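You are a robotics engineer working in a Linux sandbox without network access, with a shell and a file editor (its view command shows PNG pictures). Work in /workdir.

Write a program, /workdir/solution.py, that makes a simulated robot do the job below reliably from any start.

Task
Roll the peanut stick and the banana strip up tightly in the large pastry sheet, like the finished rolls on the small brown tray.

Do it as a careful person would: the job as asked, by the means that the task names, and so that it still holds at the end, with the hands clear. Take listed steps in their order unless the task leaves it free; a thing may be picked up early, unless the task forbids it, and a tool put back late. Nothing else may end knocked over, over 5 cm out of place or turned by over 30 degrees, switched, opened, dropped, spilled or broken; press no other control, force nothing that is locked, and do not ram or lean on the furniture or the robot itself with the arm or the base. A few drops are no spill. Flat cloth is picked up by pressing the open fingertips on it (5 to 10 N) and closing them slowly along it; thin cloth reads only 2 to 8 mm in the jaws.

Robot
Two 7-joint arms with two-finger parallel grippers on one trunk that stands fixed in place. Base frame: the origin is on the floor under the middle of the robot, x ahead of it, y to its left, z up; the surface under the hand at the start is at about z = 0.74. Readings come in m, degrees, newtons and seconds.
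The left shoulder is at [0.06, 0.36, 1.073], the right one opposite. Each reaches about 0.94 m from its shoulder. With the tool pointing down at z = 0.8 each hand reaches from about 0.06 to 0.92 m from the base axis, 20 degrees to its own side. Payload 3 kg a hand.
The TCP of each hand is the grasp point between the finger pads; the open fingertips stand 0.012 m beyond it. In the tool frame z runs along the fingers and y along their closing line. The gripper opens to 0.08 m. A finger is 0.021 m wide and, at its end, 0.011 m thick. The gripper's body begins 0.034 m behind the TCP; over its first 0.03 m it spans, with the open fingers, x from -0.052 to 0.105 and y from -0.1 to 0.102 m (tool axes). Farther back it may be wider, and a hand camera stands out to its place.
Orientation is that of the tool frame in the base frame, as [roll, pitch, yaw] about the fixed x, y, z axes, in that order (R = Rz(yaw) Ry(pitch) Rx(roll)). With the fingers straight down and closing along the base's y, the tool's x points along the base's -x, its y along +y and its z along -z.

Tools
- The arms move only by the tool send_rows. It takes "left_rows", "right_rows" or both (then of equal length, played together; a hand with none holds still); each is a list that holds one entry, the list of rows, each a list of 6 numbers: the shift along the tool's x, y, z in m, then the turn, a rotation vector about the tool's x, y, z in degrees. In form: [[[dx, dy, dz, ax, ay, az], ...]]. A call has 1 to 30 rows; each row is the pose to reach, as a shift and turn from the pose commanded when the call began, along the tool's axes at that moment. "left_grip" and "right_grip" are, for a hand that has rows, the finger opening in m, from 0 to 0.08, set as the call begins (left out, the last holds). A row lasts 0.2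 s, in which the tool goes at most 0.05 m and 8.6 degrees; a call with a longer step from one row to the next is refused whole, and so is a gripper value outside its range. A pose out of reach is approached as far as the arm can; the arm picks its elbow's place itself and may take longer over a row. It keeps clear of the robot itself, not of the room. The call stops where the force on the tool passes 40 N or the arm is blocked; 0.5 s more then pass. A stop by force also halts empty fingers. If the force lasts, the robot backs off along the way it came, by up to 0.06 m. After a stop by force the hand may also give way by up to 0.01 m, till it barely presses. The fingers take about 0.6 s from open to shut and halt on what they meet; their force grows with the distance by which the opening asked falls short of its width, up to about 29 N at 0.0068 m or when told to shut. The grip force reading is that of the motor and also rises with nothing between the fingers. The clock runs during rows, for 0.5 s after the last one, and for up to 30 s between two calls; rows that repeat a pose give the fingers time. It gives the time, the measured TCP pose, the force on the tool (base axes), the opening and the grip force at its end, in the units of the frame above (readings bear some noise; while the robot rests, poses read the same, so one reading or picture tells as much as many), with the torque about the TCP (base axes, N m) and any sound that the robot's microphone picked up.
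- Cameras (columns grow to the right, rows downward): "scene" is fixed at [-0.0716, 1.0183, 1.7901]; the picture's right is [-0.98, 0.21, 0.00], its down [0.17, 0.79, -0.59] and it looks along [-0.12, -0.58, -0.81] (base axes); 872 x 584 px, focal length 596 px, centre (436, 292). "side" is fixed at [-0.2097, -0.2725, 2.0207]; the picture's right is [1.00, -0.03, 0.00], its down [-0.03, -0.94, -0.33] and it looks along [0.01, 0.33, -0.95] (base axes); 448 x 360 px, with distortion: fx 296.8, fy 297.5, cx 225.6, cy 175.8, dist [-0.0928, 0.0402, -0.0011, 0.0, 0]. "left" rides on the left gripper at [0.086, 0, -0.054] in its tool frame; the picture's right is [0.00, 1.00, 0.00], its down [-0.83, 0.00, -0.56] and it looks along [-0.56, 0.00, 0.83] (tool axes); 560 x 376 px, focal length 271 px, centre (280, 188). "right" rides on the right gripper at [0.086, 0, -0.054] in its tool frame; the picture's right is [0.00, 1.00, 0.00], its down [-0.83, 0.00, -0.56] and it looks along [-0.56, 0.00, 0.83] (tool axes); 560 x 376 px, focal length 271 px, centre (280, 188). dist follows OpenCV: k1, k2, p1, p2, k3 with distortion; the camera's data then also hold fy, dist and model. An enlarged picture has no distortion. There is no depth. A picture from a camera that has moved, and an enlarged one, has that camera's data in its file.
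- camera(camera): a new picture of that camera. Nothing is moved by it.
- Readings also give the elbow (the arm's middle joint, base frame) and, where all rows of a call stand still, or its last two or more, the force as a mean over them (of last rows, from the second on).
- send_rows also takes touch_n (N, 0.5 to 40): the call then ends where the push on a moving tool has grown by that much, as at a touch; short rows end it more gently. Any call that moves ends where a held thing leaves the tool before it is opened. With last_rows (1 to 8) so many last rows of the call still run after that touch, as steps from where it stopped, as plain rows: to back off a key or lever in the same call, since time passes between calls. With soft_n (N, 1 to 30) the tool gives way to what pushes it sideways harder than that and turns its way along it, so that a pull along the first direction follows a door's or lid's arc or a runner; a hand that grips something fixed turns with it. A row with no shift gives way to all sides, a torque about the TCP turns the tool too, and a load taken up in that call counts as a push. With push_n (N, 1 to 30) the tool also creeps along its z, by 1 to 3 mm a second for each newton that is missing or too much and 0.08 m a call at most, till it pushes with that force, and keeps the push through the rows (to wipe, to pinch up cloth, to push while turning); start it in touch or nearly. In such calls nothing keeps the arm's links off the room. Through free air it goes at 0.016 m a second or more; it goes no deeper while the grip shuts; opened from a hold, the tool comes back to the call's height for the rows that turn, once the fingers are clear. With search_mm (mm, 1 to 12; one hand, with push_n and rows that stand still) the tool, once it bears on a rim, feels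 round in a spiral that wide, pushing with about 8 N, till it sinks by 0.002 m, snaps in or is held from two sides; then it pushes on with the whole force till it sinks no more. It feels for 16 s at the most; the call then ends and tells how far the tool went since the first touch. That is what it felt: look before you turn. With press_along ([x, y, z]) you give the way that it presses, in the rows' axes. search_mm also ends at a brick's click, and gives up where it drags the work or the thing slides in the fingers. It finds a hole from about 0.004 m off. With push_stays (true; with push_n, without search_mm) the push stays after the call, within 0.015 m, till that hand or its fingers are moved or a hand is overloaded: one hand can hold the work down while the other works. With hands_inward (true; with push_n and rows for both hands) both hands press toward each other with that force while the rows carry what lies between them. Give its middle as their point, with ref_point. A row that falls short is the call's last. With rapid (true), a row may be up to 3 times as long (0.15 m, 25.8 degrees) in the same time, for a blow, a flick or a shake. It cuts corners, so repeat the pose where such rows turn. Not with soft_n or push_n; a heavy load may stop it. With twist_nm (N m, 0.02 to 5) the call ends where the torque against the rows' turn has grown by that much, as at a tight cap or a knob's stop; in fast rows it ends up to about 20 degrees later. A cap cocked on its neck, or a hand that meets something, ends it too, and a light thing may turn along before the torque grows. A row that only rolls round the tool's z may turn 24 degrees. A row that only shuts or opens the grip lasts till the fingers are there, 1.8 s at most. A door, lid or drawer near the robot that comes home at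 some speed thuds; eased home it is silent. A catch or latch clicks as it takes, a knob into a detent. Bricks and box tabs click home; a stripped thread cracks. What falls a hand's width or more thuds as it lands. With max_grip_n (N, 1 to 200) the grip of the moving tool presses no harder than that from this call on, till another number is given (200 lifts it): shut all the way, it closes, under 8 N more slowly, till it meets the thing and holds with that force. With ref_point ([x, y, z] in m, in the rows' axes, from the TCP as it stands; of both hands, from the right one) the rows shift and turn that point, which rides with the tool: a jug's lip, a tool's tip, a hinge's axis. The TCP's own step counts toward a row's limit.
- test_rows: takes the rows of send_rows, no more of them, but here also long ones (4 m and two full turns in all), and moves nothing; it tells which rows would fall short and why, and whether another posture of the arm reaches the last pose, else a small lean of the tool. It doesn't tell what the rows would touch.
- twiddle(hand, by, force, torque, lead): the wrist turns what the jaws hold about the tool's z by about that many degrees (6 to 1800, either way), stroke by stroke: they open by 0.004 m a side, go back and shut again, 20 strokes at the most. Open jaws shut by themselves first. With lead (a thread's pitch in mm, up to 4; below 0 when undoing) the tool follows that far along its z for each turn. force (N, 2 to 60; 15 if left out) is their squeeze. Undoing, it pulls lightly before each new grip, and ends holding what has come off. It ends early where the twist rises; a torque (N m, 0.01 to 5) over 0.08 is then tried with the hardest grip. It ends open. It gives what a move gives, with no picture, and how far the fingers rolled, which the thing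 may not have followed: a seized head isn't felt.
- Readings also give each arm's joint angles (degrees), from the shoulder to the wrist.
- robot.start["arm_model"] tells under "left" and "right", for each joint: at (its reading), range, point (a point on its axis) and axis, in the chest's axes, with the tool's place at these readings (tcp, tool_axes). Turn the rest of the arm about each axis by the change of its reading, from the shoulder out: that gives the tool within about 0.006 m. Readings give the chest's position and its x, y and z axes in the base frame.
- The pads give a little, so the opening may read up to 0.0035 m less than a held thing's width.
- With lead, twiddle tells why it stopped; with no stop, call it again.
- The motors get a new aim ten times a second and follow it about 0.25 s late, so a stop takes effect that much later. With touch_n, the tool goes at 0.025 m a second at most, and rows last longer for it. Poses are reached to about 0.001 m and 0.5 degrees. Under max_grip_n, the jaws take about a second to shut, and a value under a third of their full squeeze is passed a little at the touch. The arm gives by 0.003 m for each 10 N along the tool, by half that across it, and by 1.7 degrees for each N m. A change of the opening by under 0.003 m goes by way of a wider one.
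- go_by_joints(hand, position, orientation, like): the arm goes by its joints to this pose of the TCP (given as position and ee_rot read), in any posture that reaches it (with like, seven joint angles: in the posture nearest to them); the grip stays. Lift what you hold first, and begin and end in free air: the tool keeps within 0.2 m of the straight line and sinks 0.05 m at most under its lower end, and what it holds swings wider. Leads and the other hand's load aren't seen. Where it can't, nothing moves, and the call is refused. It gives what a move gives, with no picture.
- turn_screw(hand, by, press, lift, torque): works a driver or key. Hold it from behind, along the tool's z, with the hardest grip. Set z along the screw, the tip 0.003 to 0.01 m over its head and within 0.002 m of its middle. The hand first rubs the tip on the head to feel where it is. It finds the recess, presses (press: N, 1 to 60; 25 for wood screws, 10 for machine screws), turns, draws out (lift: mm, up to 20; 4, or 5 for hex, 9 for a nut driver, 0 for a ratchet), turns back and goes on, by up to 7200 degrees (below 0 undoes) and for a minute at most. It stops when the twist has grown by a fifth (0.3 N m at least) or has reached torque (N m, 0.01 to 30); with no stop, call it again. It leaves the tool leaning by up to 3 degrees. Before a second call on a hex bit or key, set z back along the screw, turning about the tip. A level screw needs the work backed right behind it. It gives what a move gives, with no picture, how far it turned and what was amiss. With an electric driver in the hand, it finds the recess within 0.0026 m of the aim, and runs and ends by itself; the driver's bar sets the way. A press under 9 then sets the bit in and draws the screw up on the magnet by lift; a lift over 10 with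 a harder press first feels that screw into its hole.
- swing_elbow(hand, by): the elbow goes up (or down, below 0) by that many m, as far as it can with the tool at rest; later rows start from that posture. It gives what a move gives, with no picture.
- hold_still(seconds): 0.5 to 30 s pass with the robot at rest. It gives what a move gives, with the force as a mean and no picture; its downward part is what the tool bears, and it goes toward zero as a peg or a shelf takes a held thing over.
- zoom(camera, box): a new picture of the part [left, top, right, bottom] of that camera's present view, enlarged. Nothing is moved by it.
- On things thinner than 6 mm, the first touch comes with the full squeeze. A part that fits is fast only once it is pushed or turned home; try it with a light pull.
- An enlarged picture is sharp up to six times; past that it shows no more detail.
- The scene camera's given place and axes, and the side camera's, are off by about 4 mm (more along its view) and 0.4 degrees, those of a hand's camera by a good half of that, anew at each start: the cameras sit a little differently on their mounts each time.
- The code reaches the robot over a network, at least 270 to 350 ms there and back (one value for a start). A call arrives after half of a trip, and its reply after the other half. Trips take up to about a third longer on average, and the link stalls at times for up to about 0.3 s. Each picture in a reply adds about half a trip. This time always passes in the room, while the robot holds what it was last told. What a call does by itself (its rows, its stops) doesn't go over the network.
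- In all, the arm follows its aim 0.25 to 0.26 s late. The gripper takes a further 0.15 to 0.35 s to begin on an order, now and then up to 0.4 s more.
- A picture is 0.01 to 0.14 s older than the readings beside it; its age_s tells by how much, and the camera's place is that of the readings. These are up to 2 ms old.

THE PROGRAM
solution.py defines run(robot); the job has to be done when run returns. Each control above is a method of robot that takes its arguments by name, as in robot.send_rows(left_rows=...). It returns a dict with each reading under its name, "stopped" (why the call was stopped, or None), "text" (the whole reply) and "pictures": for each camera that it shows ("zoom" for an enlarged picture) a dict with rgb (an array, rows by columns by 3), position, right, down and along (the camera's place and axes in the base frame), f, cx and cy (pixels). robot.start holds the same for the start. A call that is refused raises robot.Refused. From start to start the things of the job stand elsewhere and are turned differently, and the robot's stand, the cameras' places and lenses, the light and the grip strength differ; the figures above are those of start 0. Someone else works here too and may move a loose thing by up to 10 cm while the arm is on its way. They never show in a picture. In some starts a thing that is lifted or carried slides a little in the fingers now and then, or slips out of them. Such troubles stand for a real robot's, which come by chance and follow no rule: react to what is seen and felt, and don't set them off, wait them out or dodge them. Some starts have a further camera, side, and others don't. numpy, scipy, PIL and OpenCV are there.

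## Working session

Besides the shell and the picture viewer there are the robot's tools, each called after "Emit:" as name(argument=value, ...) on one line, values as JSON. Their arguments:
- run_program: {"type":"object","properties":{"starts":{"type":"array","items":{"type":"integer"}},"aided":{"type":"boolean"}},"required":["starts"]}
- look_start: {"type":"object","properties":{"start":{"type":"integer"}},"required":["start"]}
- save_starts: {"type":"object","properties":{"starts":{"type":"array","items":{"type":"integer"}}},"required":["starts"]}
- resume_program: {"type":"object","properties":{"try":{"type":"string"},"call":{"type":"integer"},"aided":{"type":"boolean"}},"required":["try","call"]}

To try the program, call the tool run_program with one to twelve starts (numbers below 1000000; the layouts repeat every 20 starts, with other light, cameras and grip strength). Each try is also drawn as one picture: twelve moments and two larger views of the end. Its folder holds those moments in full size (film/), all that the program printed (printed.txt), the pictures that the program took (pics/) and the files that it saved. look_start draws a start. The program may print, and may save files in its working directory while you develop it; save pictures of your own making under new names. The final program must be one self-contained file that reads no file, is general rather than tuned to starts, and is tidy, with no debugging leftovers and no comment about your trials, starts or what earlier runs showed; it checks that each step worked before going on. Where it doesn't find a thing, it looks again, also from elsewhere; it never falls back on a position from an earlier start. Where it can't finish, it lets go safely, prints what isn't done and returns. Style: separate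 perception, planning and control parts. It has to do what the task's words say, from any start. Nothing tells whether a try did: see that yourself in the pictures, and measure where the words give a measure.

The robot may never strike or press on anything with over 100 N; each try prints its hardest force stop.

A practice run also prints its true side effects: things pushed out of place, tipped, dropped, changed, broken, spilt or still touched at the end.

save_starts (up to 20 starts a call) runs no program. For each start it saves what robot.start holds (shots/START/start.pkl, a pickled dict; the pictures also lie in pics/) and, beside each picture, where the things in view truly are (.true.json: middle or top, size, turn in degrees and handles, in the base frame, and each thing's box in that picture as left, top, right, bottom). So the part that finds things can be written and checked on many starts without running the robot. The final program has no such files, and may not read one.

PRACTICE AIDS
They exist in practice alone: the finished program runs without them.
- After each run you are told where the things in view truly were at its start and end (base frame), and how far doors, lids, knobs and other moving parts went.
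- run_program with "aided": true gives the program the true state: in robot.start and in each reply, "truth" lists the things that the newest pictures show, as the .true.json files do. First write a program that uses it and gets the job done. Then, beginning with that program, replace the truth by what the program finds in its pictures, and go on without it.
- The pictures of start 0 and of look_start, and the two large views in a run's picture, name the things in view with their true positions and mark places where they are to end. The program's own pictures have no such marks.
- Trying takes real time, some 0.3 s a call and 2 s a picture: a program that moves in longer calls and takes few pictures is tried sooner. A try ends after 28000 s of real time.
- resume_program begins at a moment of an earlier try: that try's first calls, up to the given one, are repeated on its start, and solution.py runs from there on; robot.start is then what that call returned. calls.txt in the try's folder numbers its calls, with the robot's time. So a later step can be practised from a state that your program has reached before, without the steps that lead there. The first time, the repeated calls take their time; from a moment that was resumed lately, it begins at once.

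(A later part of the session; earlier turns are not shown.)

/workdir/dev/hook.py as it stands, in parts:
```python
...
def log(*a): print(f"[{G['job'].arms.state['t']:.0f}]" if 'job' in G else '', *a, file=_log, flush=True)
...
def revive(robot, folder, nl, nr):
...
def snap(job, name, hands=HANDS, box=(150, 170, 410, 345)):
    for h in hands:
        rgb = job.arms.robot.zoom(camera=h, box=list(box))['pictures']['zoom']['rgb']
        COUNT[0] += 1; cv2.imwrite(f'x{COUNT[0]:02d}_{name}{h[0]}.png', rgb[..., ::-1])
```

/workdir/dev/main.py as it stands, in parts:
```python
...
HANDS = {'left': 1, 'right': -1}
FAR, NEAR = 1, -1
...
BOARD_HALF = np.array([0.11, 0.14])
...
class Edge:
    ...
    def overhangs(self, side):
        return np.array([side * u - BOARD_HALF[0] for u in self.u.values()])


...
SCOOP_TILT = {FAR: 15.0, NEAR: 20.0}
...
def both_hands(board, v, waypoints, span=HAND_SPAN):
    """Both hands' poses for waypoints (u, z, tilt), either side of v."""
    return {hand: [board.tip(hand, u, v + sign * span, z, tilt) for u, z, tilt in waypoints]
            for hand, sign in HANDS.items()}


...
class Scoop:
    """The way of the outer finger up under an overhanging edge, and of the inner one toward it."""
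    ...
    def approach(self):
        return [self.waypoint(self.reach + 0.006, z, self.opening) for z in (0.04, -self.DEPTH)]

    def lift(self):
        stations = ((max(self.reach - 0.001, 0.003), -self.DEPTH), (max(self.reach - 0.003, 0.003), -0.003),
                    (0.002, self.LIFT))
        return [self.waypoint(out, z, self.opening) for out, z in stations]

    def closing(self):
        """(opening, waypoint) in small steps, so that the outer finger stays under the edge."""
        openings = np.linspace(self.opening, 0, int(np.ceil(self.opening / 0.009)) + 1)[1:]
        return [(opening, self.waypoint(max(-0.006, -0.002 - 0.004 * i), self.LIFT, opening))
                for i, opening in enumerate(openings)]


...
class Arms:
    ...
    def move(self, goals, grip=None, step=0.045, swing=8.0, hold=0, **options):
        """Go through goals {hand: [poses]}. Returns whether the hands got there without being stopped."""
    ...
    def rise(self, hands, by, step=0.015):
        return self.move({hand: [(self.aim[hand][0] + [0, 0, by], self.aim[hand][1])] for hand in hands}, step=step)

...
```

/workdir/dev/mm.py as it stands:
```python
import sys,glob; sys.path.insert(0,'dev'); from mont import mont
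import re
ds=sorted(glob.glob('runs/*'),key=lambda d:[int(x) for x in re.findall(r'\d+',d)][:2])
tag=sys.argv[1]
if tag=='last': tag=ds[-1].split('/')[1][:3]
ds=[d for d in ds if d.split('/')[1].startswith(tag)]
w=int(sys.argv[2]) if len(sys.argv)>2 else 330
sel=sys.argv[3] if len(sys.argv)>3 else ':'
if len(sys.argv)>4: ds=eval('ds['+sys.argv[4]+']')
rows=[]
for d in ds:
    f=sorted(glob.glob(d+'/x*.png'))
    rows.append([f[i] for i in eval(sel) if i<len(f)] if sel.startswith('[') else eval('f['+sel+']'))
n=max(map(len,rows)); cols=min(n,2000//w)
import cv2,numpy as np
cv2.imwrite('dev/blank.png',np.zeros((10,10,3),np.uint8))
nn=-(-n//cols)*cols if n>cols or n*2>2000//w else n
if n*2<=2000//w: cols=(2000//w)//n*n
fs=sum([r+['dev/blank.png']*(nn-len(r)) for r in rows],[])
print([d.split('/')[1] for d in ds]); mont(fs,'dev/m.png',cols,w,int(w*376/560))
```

Emit:
resume_program(try="021_start518", call=82, aided=true)

```text
start 518: the program ran to its end; ended at 178 s after 11 calls; force stops 0; side effects: none; picture: runs/022_start518/film.png
truly, at the start (base frame, m): large pastry sheet middle [0.479, -0.1, 0.756]; peanut stick middle [0.517, 0.149, 0.752], turned 88.0 degrees; banana strip middle [0.563, 0.16, 0.752], turned -90.0 degrees; filling dish middle [0.535, 0.16, 0.745], turned -90.0 degrees; blue pastry board middle [0.511, -0.104, 0.748], turned -80.0 degrees; finished pastry roll middle [0.764, -0.055, 0.754], turned -90.0 degrees
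truly, at the end (base frame, m): large pastry sheet middle [0.545, -0.098, 0.756]; peanut stick middle [0.543, -0.095, 0.765], turned 100.0 degrees; banana strip middle [0.558, -0.093, 0.765], turned -80.0 degrees; blue pastry board middle [0.512, -0.104, 0.748], turned -80.0 degrees; finished pastry roll middle [0.764, -0.055, 0.754], turned -90.0 degrees; small brown tray middle [0.794, -0.056, 0.751], turned -93.0 degrees; filling dish middle [0.535, 0.16, 0.745], turned -90.0 degrees; finished pastry roll middle [0.822, -0.057, 0.754], turned -97.0 degrees
```

```bash
cd /workdir; cat runs/022_start518/log.txt runs/022_start518/calls.log | cut -c1-250; python3 dev/mm.py 022 480
```

```text
[169] {'left_force': [0.2, -0.9, -0.7], 'left_mean force': [0.24, 0.11, 0.16], 'left_grip_width': 0.0001, 'left_grip_force': 32.3, 'right_force': [-0.1, -0.2, 0.8], 'right_mean force': [0.15, -0.01, 0.05], 'right_grip_width': 0.0012, 'right_grip_forc
[172.2] None send_rows {'left_rows': 3, 'left_grip': 0.012} | l [104.9  68.6   4.6] F[-0.2, 0.3, 0.3] w 0.0119 g 0.2 | r [102.  -68.4   3.4] F[-0.1, -1.1, -0.3] w 0.0125 g 0.0 
[175.1] None send_rows {'left_rows': 3, 'left_grip': 0.03} | l [104.9  68.6   4.6] F[-0.1, 0.5, 0.6] w 0.0301 g 0.1 | r [102.  -68.4   3.4] F[-0.1, 0.0, -0.1] w 0.0303 g 0.0 
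[177.3] None send_rows {'left_rows': 2} | l [105.3  68.2  20.1] F[0.0, 0.9, 0.0] w 0.0301 g 0.0 | r [102.4 -69.   18.5] F[0.6, 0.1, 0.2] w 0.0303 g 0.0 
['022_start518']
```

View /workdir/dev/m.png

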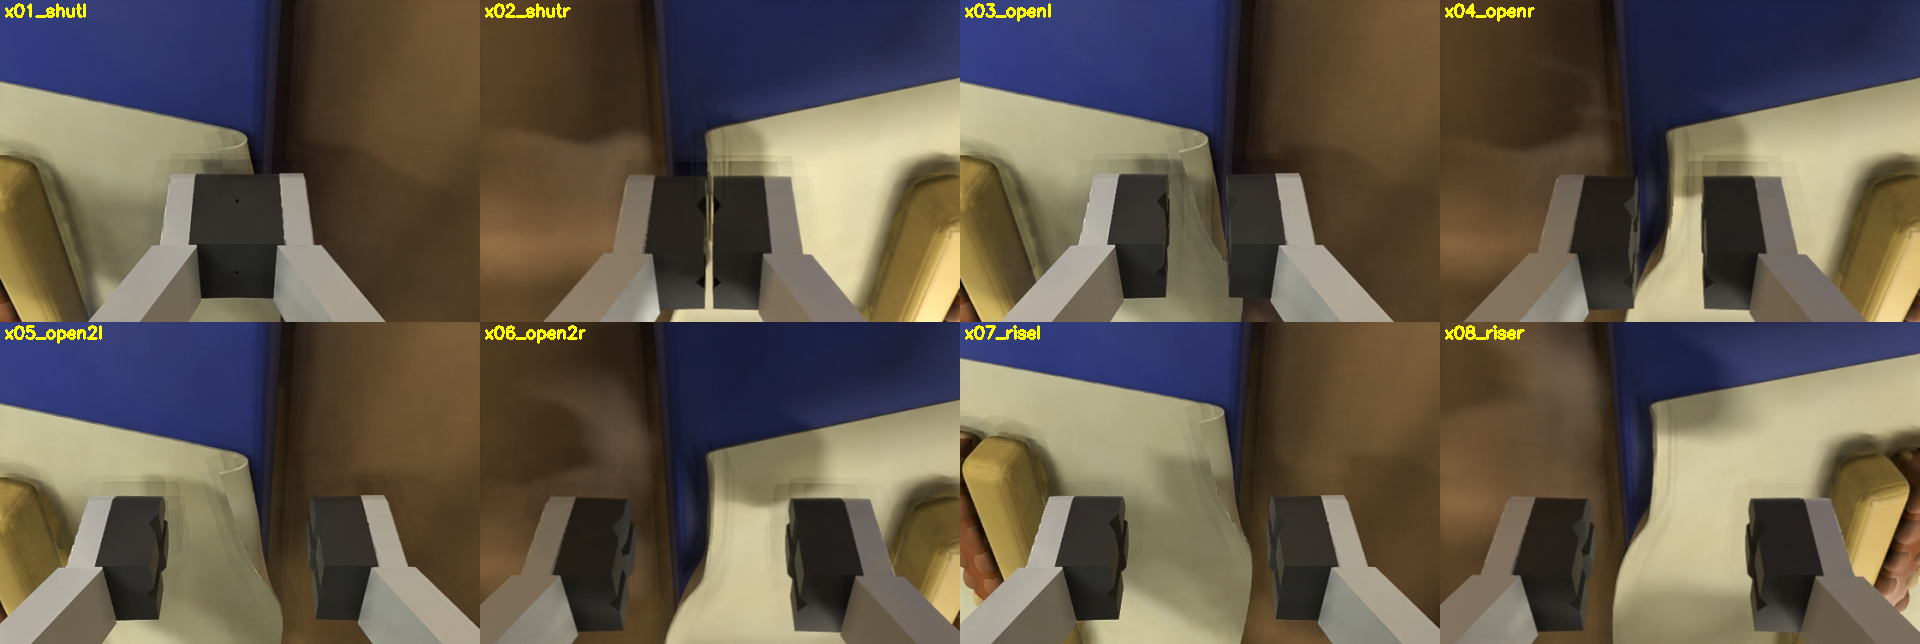

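```bash
cd /workdir && python3 dev/mm.py 009 330 && cp dev/m.png dev/m2.png && python3 dev/mm.py 015 330; cat dev/old/lib2.py | cut -c1-190 | head -70
```

```text
['009_start0', '009_start20', '009_start40', '009_start60', '009_start80', '009_start100']
['015_start8', '015_start28', '015_start48', '015_start68', '015_start88', '015_start108']
def setup(b, T, L1, names=('peanut stick','banana strip')):
    sh = np.array(thing(T, 'large pastry sheet')['centre']); x0 = sh[0]-0.085; y0=sh[1]; z0=0.756
    b.go('right', [0.4,y0-0.35,1.0], down(90))
    xc = x0+L1+0.016
    place_stick(b, thing(T,names[0]), [xc-0.016, y0, z0+0.009])
    place_stick(b, thing(T,names[1]), [xc+0.016, y0, z0+0.009])
    b.go('left', [xc,y0,z0+0.05], grip=0.06)
    b.go('left', [xc,y0,z0+0.0165], step=0.015)
    b.go('left', grip=0.0, max_grip_n=8); b.rep('left','squeeze')
    b.go('left', grip=0.045)
    b.go('left', [xc,y0,z0+0.06])
    b.go('left', [xc,y0+0.1,z0+0.08])
    return x0,y0,z0,xc
def fold(b, xp, xn, s, free, hs, y0, z0, H=0.018, tag='', S=None):
    tip=0.013; r=abs(xn-xp)
    wp=[(xn-s*r*np.cos(np.radians(a)), y0, hs, z0+tip+r*0.9*np.sin(np.radians(a))) for a in (15,30,45,60,75)]
    both(b, wp, step=0.008); rep2(b,'up'); S(tag+'up')
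    r2=free-0.016
    wp=[(xn+s*r2*np.cos(np.radians(a)), y0, hs, z0+tip+H+r2*0.9*np.sin(np.radians(a))) for a in (90,65,40,20)]
    wp.append((xn+s*r2, y0, hs, z0+tip+H+0.003))
    both(b, wp, step=0.008); rep2(b,'over'); S(tag+'over')
    return xn+s*r2

def watch(b, xc, y0, z0):
    pl, Rl = look_pose([xc, y0+0.085, z0+0.01], 0.24, -90, 12)
    b.go('left', pl, Rl, grip=0.08)
def fold1(b, T, L1, d=0.025, w=0.035, hs=0.066, S=lambda n: None):
    x0,y0,z0,xc = setup(b,T,L1)
    x = x0+d-w/2
    both(b, [(x,y0,0.1,z0+0.08)])
    pinch2(b,x,y0,hs,z0,w,8); b.shot('left','tmp'); show(b)
    xs=thing(b.truth,'peanut stick')['centre'][0]-0.008
    xe=fold(b,b.cmd['left'][0][0],xs,1,L1-0.012,hs,y0,z0,0.018,'1',S)
    stay(b,grip=0.012,hold=2)
    both(b,[(xe+0.004,y0,hs,z0+0.07),(xe+0.004,y0,0.12,z0+0.09)],step=0.015)
    return y0,z0
def centre(b):
    b.shot('left','tmp'); return (thing(b.truth,'peanut stick')['centre'][0]+thing(b.truth,'banana strip')['centre'][0])/2
def fold2(b, L1, y0, z0, d=0.025, w=0.035, hs=0.066, S=lambda n: None):
    xc=centre(b)
    c=np.array(thing(b.truth,'large pastry sheet')['corners']); x1=np.sort(c[:,0])[2:].mean()
    x=x1-d+w/2
    both(b, [(x,y0,0.1,z0+0.08)])
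    pinch2(b,x,y0,hs,z0,w,8); xs=centre(b)+0.016
    xe=fold(b,b.cmd['left'][0][0],xs,-1,0.138-L1-0.012,hs,y0,z0,0.021,'2',S)
    both(b,[(xe+0.004,y0,hs,z0+0.022)],step=0.005); S('down')
    stay(b,grip=0.012,hold=2)
    both(b,[(xe,y0,hs,z0+0.07),(xe,y0,0.12,z0+0.09)],step=0.015)

YAW=[0.0]
def both(b, wps, grip=None, step=0.045, astep=8.0, hold=0, **kw):
    paths = {}
    for h, s in HANDS:
        paths[h] = b.path(h, [([w[0], w[1] + s * w[2], w[3]], ry(w[4] if len(w) > 4 else 0) @ down(-(90+YAW[0]) * s)) for w in wps], step, astep)
    n = max(map(len, paths.values())) + hold
    paths = {h: p + [p[-1]] * (n - len(p)) for h, p in paths.items()}
    return b.send(paths, {h: grip for h in paths}, **kw)
def pinch2(b, x, y0, hs, z0, w=0.035, F=8):
    both(b, [(x, y0, hs, z0+0.045)], grip=w)
    both(b, [(x, y0, hs, z0+0.017)], step=0.015); rep2(b, 'above')
    stay(b, push_n=F, hold=6)
    stay(b, push_n=F, hold=5, grip=0.0, max_grip_n=200); rep2(b, 'pinch')
    for h, s in HANDS: b.cmd[h] = (b.meas(h)[0] - [0, 0, 0.0003*F], down(-(90+YAW[0])*s))
def stroke(b, h, x, dx, y0, z0, F, S=None, n=1):
    b.go(h,[x,y0,z0+0.055],down(0),grip=0.07); sync(b,h)
    b.go(h,[x,y0,z0+0.039],down(0),step=0.015)
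    b.go(h,push_n=F,hold=7); b.rep(h,'press')
    for i in range(n):
        b.go(h,b.cmd[h][0]+[dx/n,0,0],down(0),step=0.004,push_n=F); b.rep(h,'roll')
        if S: S(f'roll{i}'); show(b)
```

View /workdir/dev/m2.png

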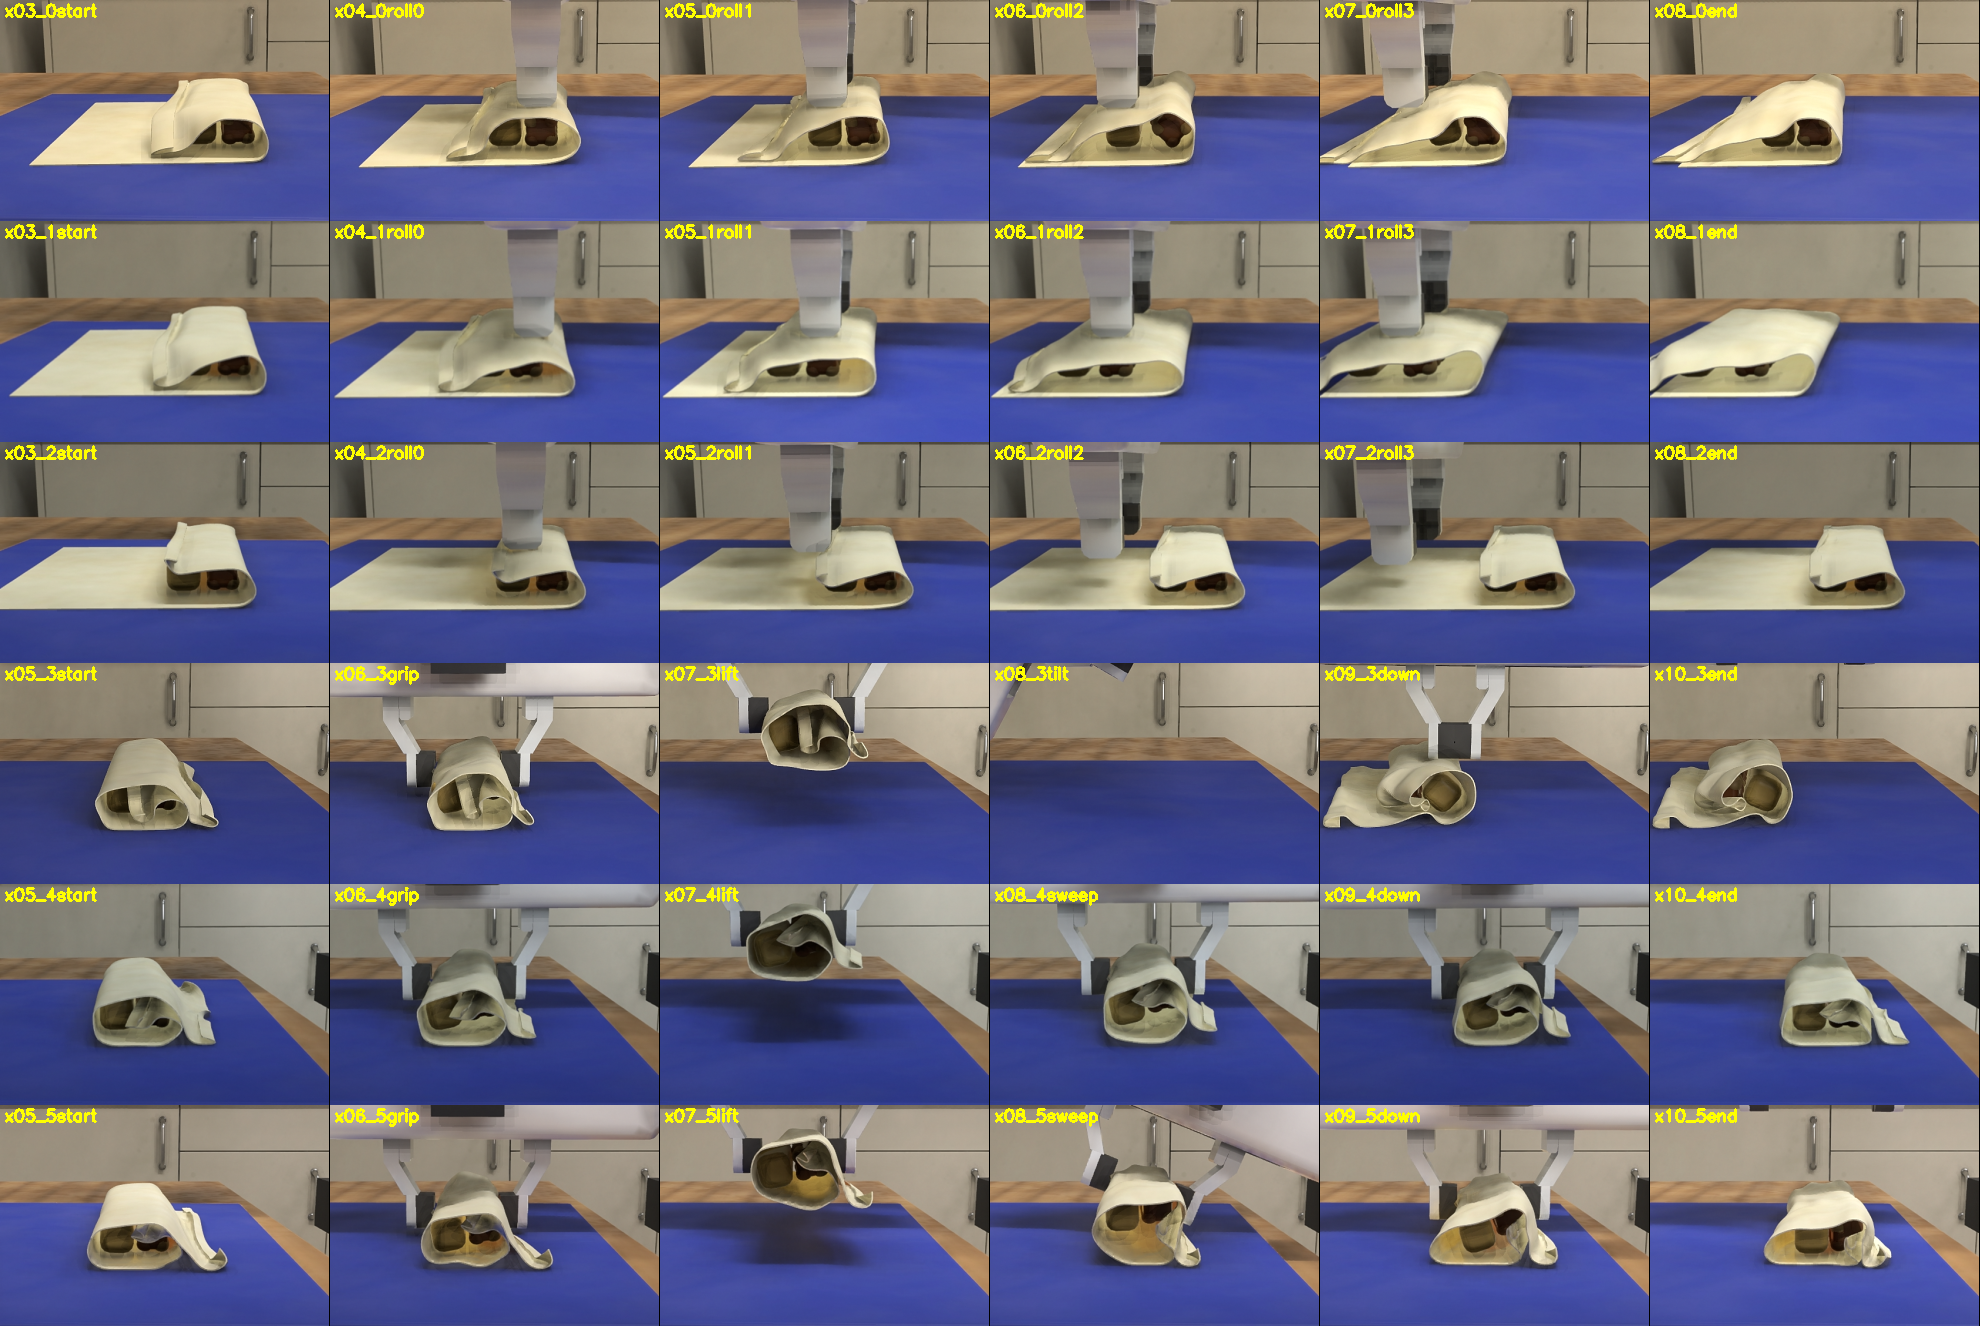

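View /workdir/dev/m.png

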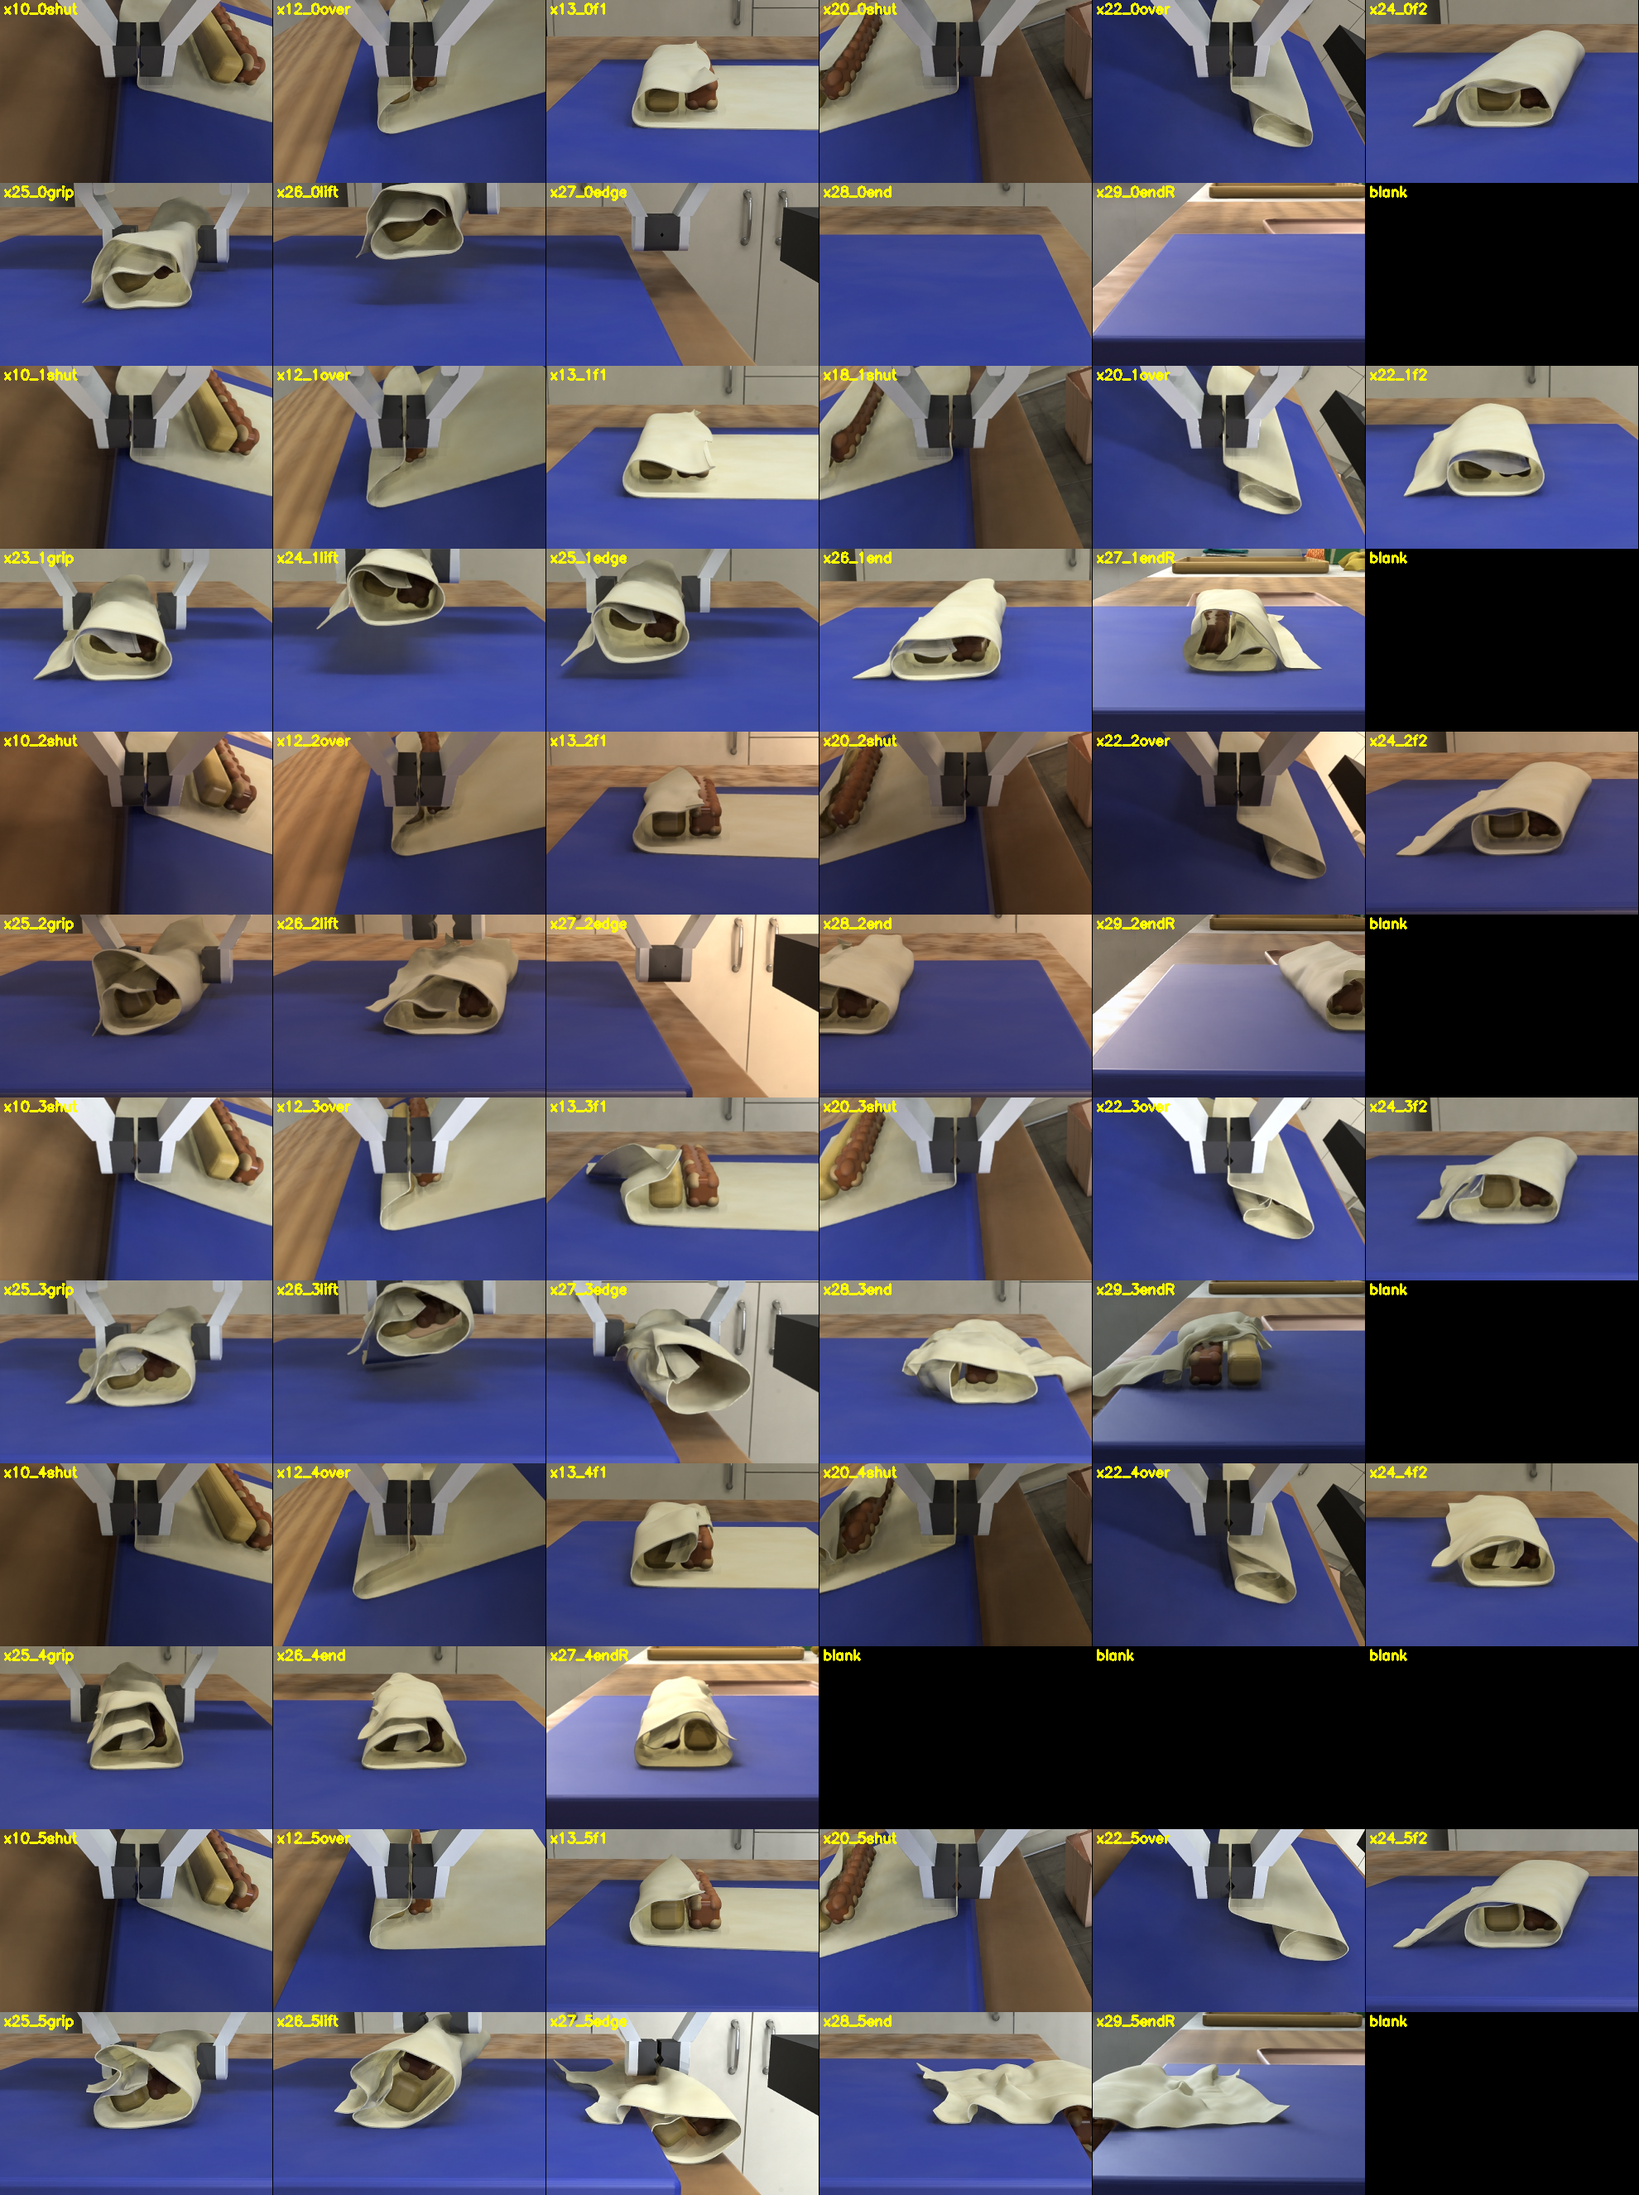

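```bash
cd /workdir && cat > dev/exp.py <<'E'
def run(robot):
    job=revive(robot,'021_start518',18,19); A=job.arms; side=FAR
    edge=Edge(-0.0005,{'left':0.119,'right':0.1195})
    scoop = Scoop(side, edge.overhangs(side).mean())
    def go(waypoints, grip=None, **options):
        return A.move(both_hands(job.board, edge.v, waypoints), grip, **options)
    above, beside = scoop.approach()
    log(np.array(beside)*1e3, np.array(scoop.lift())*1e3)
    go([above]); go([beside], step=0.012); snap(job,'beside')
    for i,w in enumerate(scoop.lift()):
        go([w], step=0.003); snap(job,f'lift{i}')
    for opening, waypoint in scoop.closing():
        go([waypoint], opening, hold=0 if opening else 3, max_grip_n=200); snap(job,f'c{opening*1e3:.0f}',['left'])
E
cat dev/main.py dev/hook.py dev/exp.py > solution.py
```

```text
(no output)
```

Emit:
resume_program(try="021_start518", call=74, aided=true)

```text
start 518: the program ran to its end; ended at 179 s after 23 calls; force stops 0; side effects: wr sheet is still touched; picture: runs/023_start518/film.png
truly, at the start (base frame, m): large pastry sheet middle [0.479, -0.1, 0.756]; peanut stick middle [0.517, 0.149, 0.752], turned 88.0 degrees; banana strip middle [0.563, 0.16, 0.752], turned -90.0 degrees; filling dish middle [0.535, 0.16, 0.745], turned -90.0 degrees; blue pastry board middle [0.511, -0.104, 0.748], turned -80.0 degrees; finished pastry roll middle [0.764, -0.055, 0.754], turned -90.0 degrees
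truly, at the end (base frame, m): large pastry sheet middle [0.545, -0.098, 0.756]; peanut stick middle [0.543, -0.095, 0.765], turned 100.0 degrees; banana strip middle [0.558, -0.093, 0.765], turned -80.0 degrees; blue pastry board middle [0.512, -0.104, 0.748], turned -80.0 degrees; finished pastry roll middle [0.764, -0.055, 0.754], turned -90.0 degrees; small brown tray middle [0.794, -0.056, 0.751], turned -93.0 degrees; filling dish middle [0.535, 0.16, 0.745], turned -90.0 degrees; finished pastry roll middle [0.822, -0.057, 0.754], turned -97.0 degrees
```

```bash
cd /workdir; cat runs/023_start518/log.txt runs/023_start518/calls.log | cut -c1-250; python3 dev/mm.py 023 480
```

```text
[155] [  104.7    -2.  15000. ] [[   97.7    -2.  15000. ]
 [   95.7     2.  15000. ]
 [   93.3     8.  15000. ]]
[156.0] None send_rows {'left_rows': 1} | l [105.9  67.9  45.3] F[0.6, -0.6, -0.2] w 0.0468 g 0.1 | r [105.2 -67.9  45. ] F[0.1, 0.6, 0.2] w 0.0486 g 0.2 
[158.1] None send_rows {'left_rows': 4} | l [105.4  68.6  -1.3] F[-0.1, 0.5, 0.6] w 0.0437 g 1.3 | r [103.5 -67.9  -1.2] F[0.5, -0.6, -0.4] w 0.0395 g 0.1 
[161.1] None send_rows {'left_rows': 3} | l [98.7 67.  -2.5] F[0.3, -0.3, 0.0] w 0.0407 g 0.0 | r [ 97.9 -68.6  -2.2] F[0.2, -0.2, 0.0] w 0.0437 g 0.1 
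[164.5] None send_rows {'left_rows': 2} | l [96.2 67.1  2.1] F[-0.4, 0.4, 0.4] w 0.0407 g 0.1 | r [ 95.7 -68.4   1.6] F[0.3, -0.1, -0.1] w 0.04 g 0.1 
[167.4] None send_rows {'left_rows': 3} | l [92.9 68.1  7.8] F[-0.1, 0.3, -0.2] w 0.0407 g 0.2 | r [ 93.  -68.2   8.2] F[0.6, 0.5, 0.1] w 0.0386 g 0.1 
[170.1] None send_rows {'max_grip_n': 200, 'left_rows': 1, 'left_grip': 0.0309} | l [92.2 67.3  6.7] F[0.7, 0.5, 0.8] w 0.0311 g 0.0 | r [ 93.2 -68.5   6.7] F[-1.5, -0.2, -0.2] w 0.0304 g 0.0 
[172.3] None send_rows {'max_grip_n': 200, 'left_rows': 1, 'left_grip': 0.0232} | l [93.9 67.3  6.8] F[0.8, 0.5, -0.2] w 0.0233 g 0.2 | r [ 93.3 -68.5   6.7] F[0.4, -0.4, -0.8] w 0.0235 g 0.1 
[174.3] None send_rows {'max_grip_n': 200, 'left_rows': 1, 'left_grip': 0.0155} | l [96.4 67.   4.5] F[0.6, -0.5, 0.0] w 0.0151 g 0.1 | r [ 95.4 -68.8   4.7] F[1.4, 0.2, -0.1] w 0.0158 g 0.1 
[176.5] None send_rows {'max_grip_n': 200, 'left_rows': 1, 'left_grip': 0.0077} | l [99.9 67.7  4.8] F[0.7, 0.0, 0.5] w 0.0078 g 0.1 | r [101.2 -68.2   3.8] F[0.4, -0.2, 0.8] w 0.0069 g 0.1 
[178.7] None send_rows {'max_grip_n': 200, 'left_rows': 4, 'left_grip': 0.0} | l [103.8  67.7   2.8] F[0.2, -0.3, 0.4] w 0.0 g 31.8 | r [103.6 -69.2   2.8] F[-0.2, 0.7, 1.0] w 0.0012 g 44.2 
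['023_start518']
```

View /workdir/dev/m.png

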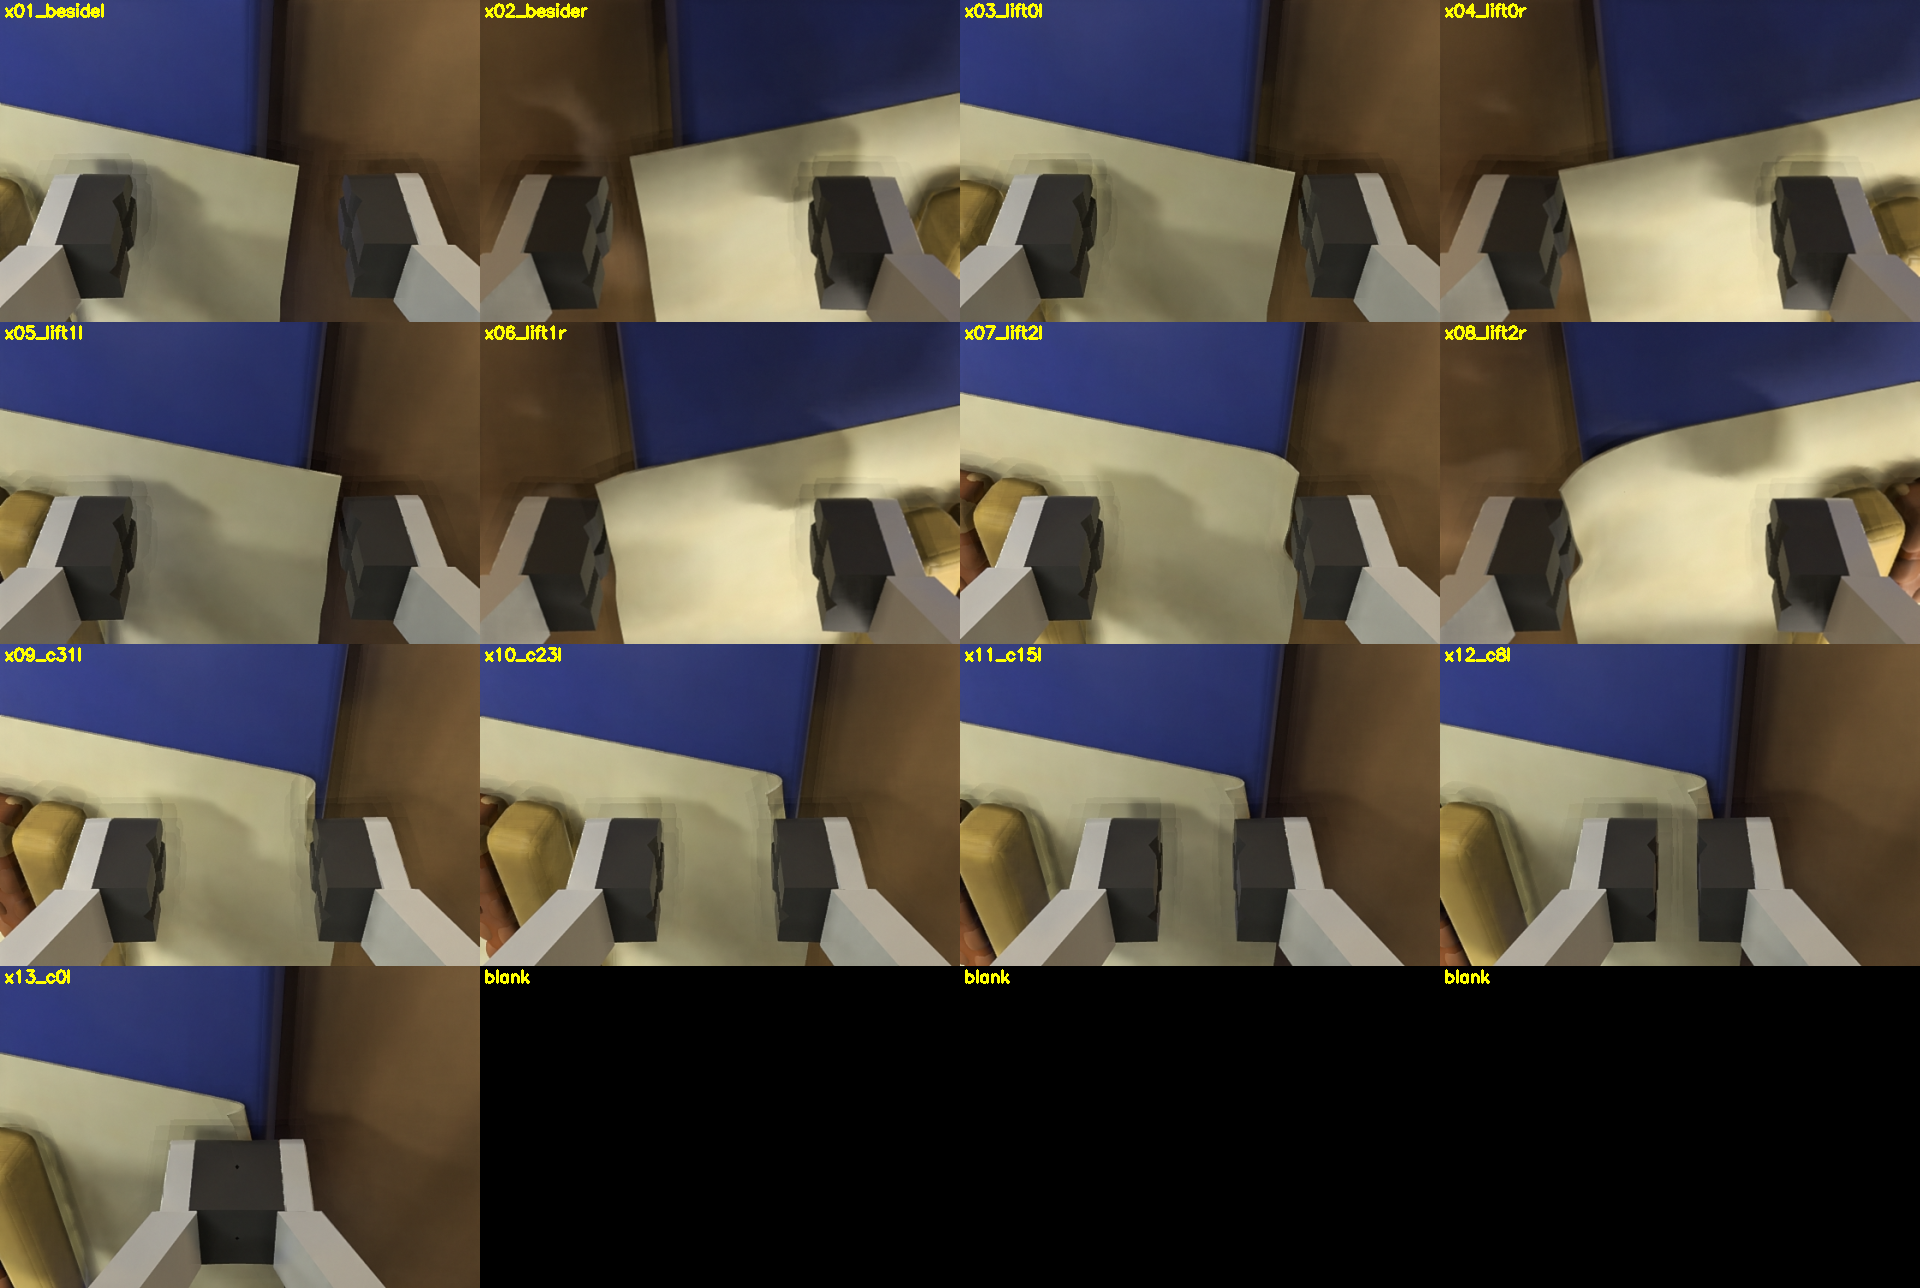

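```bash
cd /workdir && cat >> dev/hook.py <<'E'
def variant():
    n=int(open('/workdir/dev/var.txt').read()); open('/workdir/dev/var.txt','w').write(str(n+1)); return n
E
cat > dev/exp.py <<'E'
class Scoop:
    DEPTH, LIFT, SLOPE = 0.009, 0.003, 0.5
    def __init__(self, side, overhang):
        self.side, self.tilt = side, SCOOP_TILT[side]
        self.opening = (self.DEPTH + 0.0025) / np.sin(np.radians(self.tilt))
        self.reach = overhang - self.DEPTH * np.tan(np.radians(self.tilt))
    def waypoint(self, out, z, opening):
        tilt = np.radians(self.tilt)
        return (self.side * (BOARD_HALF[0] + out - np.cos(tilt) * opening / 2), z + np.sin(tilt) * opening / 2, self.side * self.tilt)
    def approach(self):
        return [self.waypoint(self.reach + 0.006, z, self.opening) for z in (0.04, -self.DEPTH)]
    def lift(self):
        return [self.waypoint(max(self.reach - 0.001 - self.SLOPE * (z + self.DEPTH), 0.002 if z < 0.002 else 0.0), z, self.opening) for z in (-self.DEPTH, -0.005, 0.0, self.LIFT)]
    def closing(self):
        openings = np.linspace(self.opening, 0, int(np.ceil(self.opening / 0.009)) + 1)[1:]
        return [(opening, self.waypoint(max(-0.006, -0.003 - 0.003 * i), self.LIFT, opening)) for i, opening in enumerate(openings)]
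def run(robot):
    job=revive(robot,'021_start518',18,19); A=job.arms; side=FAR
    V=variant(); d=[0,0.0025,-0.0025,0.0045,-0.0045][V]
    edge=Edge(-0.0005,{'left':0.119,'right':0.1195})
    scoop = Scoop(side, edge.overhangs(side).mean()+d)
    def go(waypoints, grip=None, **options):
        return A.move(both_hands(job.board, edge.v, waypoints), grip, **options)
    above, beside = scoop.approach()
    log(d, np.array(beside)*1e3, np.array(scoop.lift())*1e3)
    go([above], scoop.opening, max_grip_n=200, hold=2); go([beside], step=0.012)
    go(scoop.lift(), step=0.003); snap(job,f'{d*1e3}lift')
    for opening, waypoint in scoop.closing():
        go([waypoint], opening, hold=0 if opening else 3)
    snap(job,f'shut')
    A.rise(HANDS,0.012); snap(job,'up')
E
echo 0 > dev/var.txt; cat dev/main.py dev/hook.py dev/exp.py > solution.py
```

```text
(no output)
```

Emit:
resume_program(try="021_start518", call=74)

```text
start 518: the program ran to its end; ended at 173 s after 15 calls; force stops 0; side effects: wr sheet is still touched; picture: runs/024_start518/film.png
truly, at the start (base frame, m): large pastry sheet middle [0.479, -0.1, 0.756]; peanut stick middle [0.517, 0.149, 0.752], turned 88.0 degrees; banana strip middle [0.563, 0.16, 0.752], turned -90.0 degrees; filling dish middle [0.535, 0.16, 0.745], turned -90.0 degrees; blue pastry board middle [0.511, -0.104, 0.748], turned -80.0 degrees; finished pastry roll middle [0.764, -0.055, 0.754], turned -90.0 degrees
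truly, at the end (base frame, m): large pastry sheet middle [0.547, -0.099, 0.759]; peanut stick middle [0.545, -0.096, 0.765], turned 101.0 degrees; banana strip middle [0.561, -0.093, 0.765], turned -79.0 degrees; blue pastry board middle [0.512, -0.104, 0.748], turned -80.0 degrees; finished pastry roll middle [0.764, -0.055, 0.754], turned -90.0 degrees; small brown tray middle [0.794, -0.056, 0.751], turned -93.0 degrees; filling dish middle [0.535, 0.16, 0.745], turned -90.0 degrees; finished pastry roll middle [0.822, -0.057, 0.754], turned -97.0 degrees
```

Emit:
resume_program(try="021_start518", call=74)

```text
start 518: the program ran to its end; ended at 173 s after 15 calls; force stops 0; side effects: wr sheet is still touched; picture: runs/025_start518/film.png
truly, at the start (base frame, m): large pastry sheet middle [0.479, -0.1, 0.756]; peanut stick middle [0.517, 0.149, 0.752], turned 88.0 degrees; banana strip middle [0.563, 0.16, 0.752], turned -90.0 degrees; filling dish middle [0.535, 0.16, 0.745], turned -90.0 degrees; blue pastry board middle [0.511, -0.104, 0.748], turned -80.0 degrees; finished pastry roll middle [0.764, -0.055, 0.754], turned -90.0 degrees
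truly, at the end (base frame, m): large pastry sheet middle [0.545, -0.098, 0.759]; peanut stick middle [0.543, -0.095, 0.765], turned 100.0 degrees; banana strip middle [0.559, -0.093, 0.765], turned -80.0 degrees; blue pastry board middle [0.512, -0.104, 0.748], turned -80.0 degrees; finished pastry roll middle [0.764, -0.055, 0.754], turned -90.0 degrees; small brown tray middle [0.794, -0.056, 0.751], turned -93.0 degrees; filling dish middle [0.535, 0.16, 0.745], turned -90.0 degrees; finished pastry roll middle [0.822, -0.057, 0.754], turned -97.0 degrees
```

Emit:
resume_program(try="021_start518", call=74)

```text
start 518: the program ran to its end; ended at 173 s after 15 calls; force stops 0; side effects: wr sheet is still touched; picture: runs/026_start518/film.png
truly, at the start (base frame, m): large pastry sheet middle [0.479, -0.1, 0.756]; peanut stick middle [0.517, 0.149, 0.752], turned 88.0 degrees; banana strip middle [0.563, 0.16, 0.752], turned -90.0 degrees; filling dish middle [0.535, 0.16, 0.745], turned -90.0 degrees; blue pastry board middle [0.511, -0.104, 0.748], turned -80.0 degrees; finished pastry roll middle [0.764, -0.055, 0.754], turned -90.0 degrees
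truly, at the end (base frame, m): large pastry sheet middle [0.546, -0.098, 0.759]; peanut stick middle [0.544, -0.095, 0.765], turned 100.0 degrees; banana strip middle [0.56, -0.093, 0.765], turned -80.0 degrees; blue pastry board middle [0.512, -0.104, 0.748], turned -80.0 degrees; finished pastry roll middle [0.764, -0.055, 0.754], turned -90.0 degrees; small brown tray middle [0.794, -0.056, 0.751], turned -93.0 degrees; filling dish middle [0.535, 0.16, 0.745], turned -90.0 degrees; finished pastry roll middle [0.822, -0.057, 0.754], turned -97.0 degrees
```

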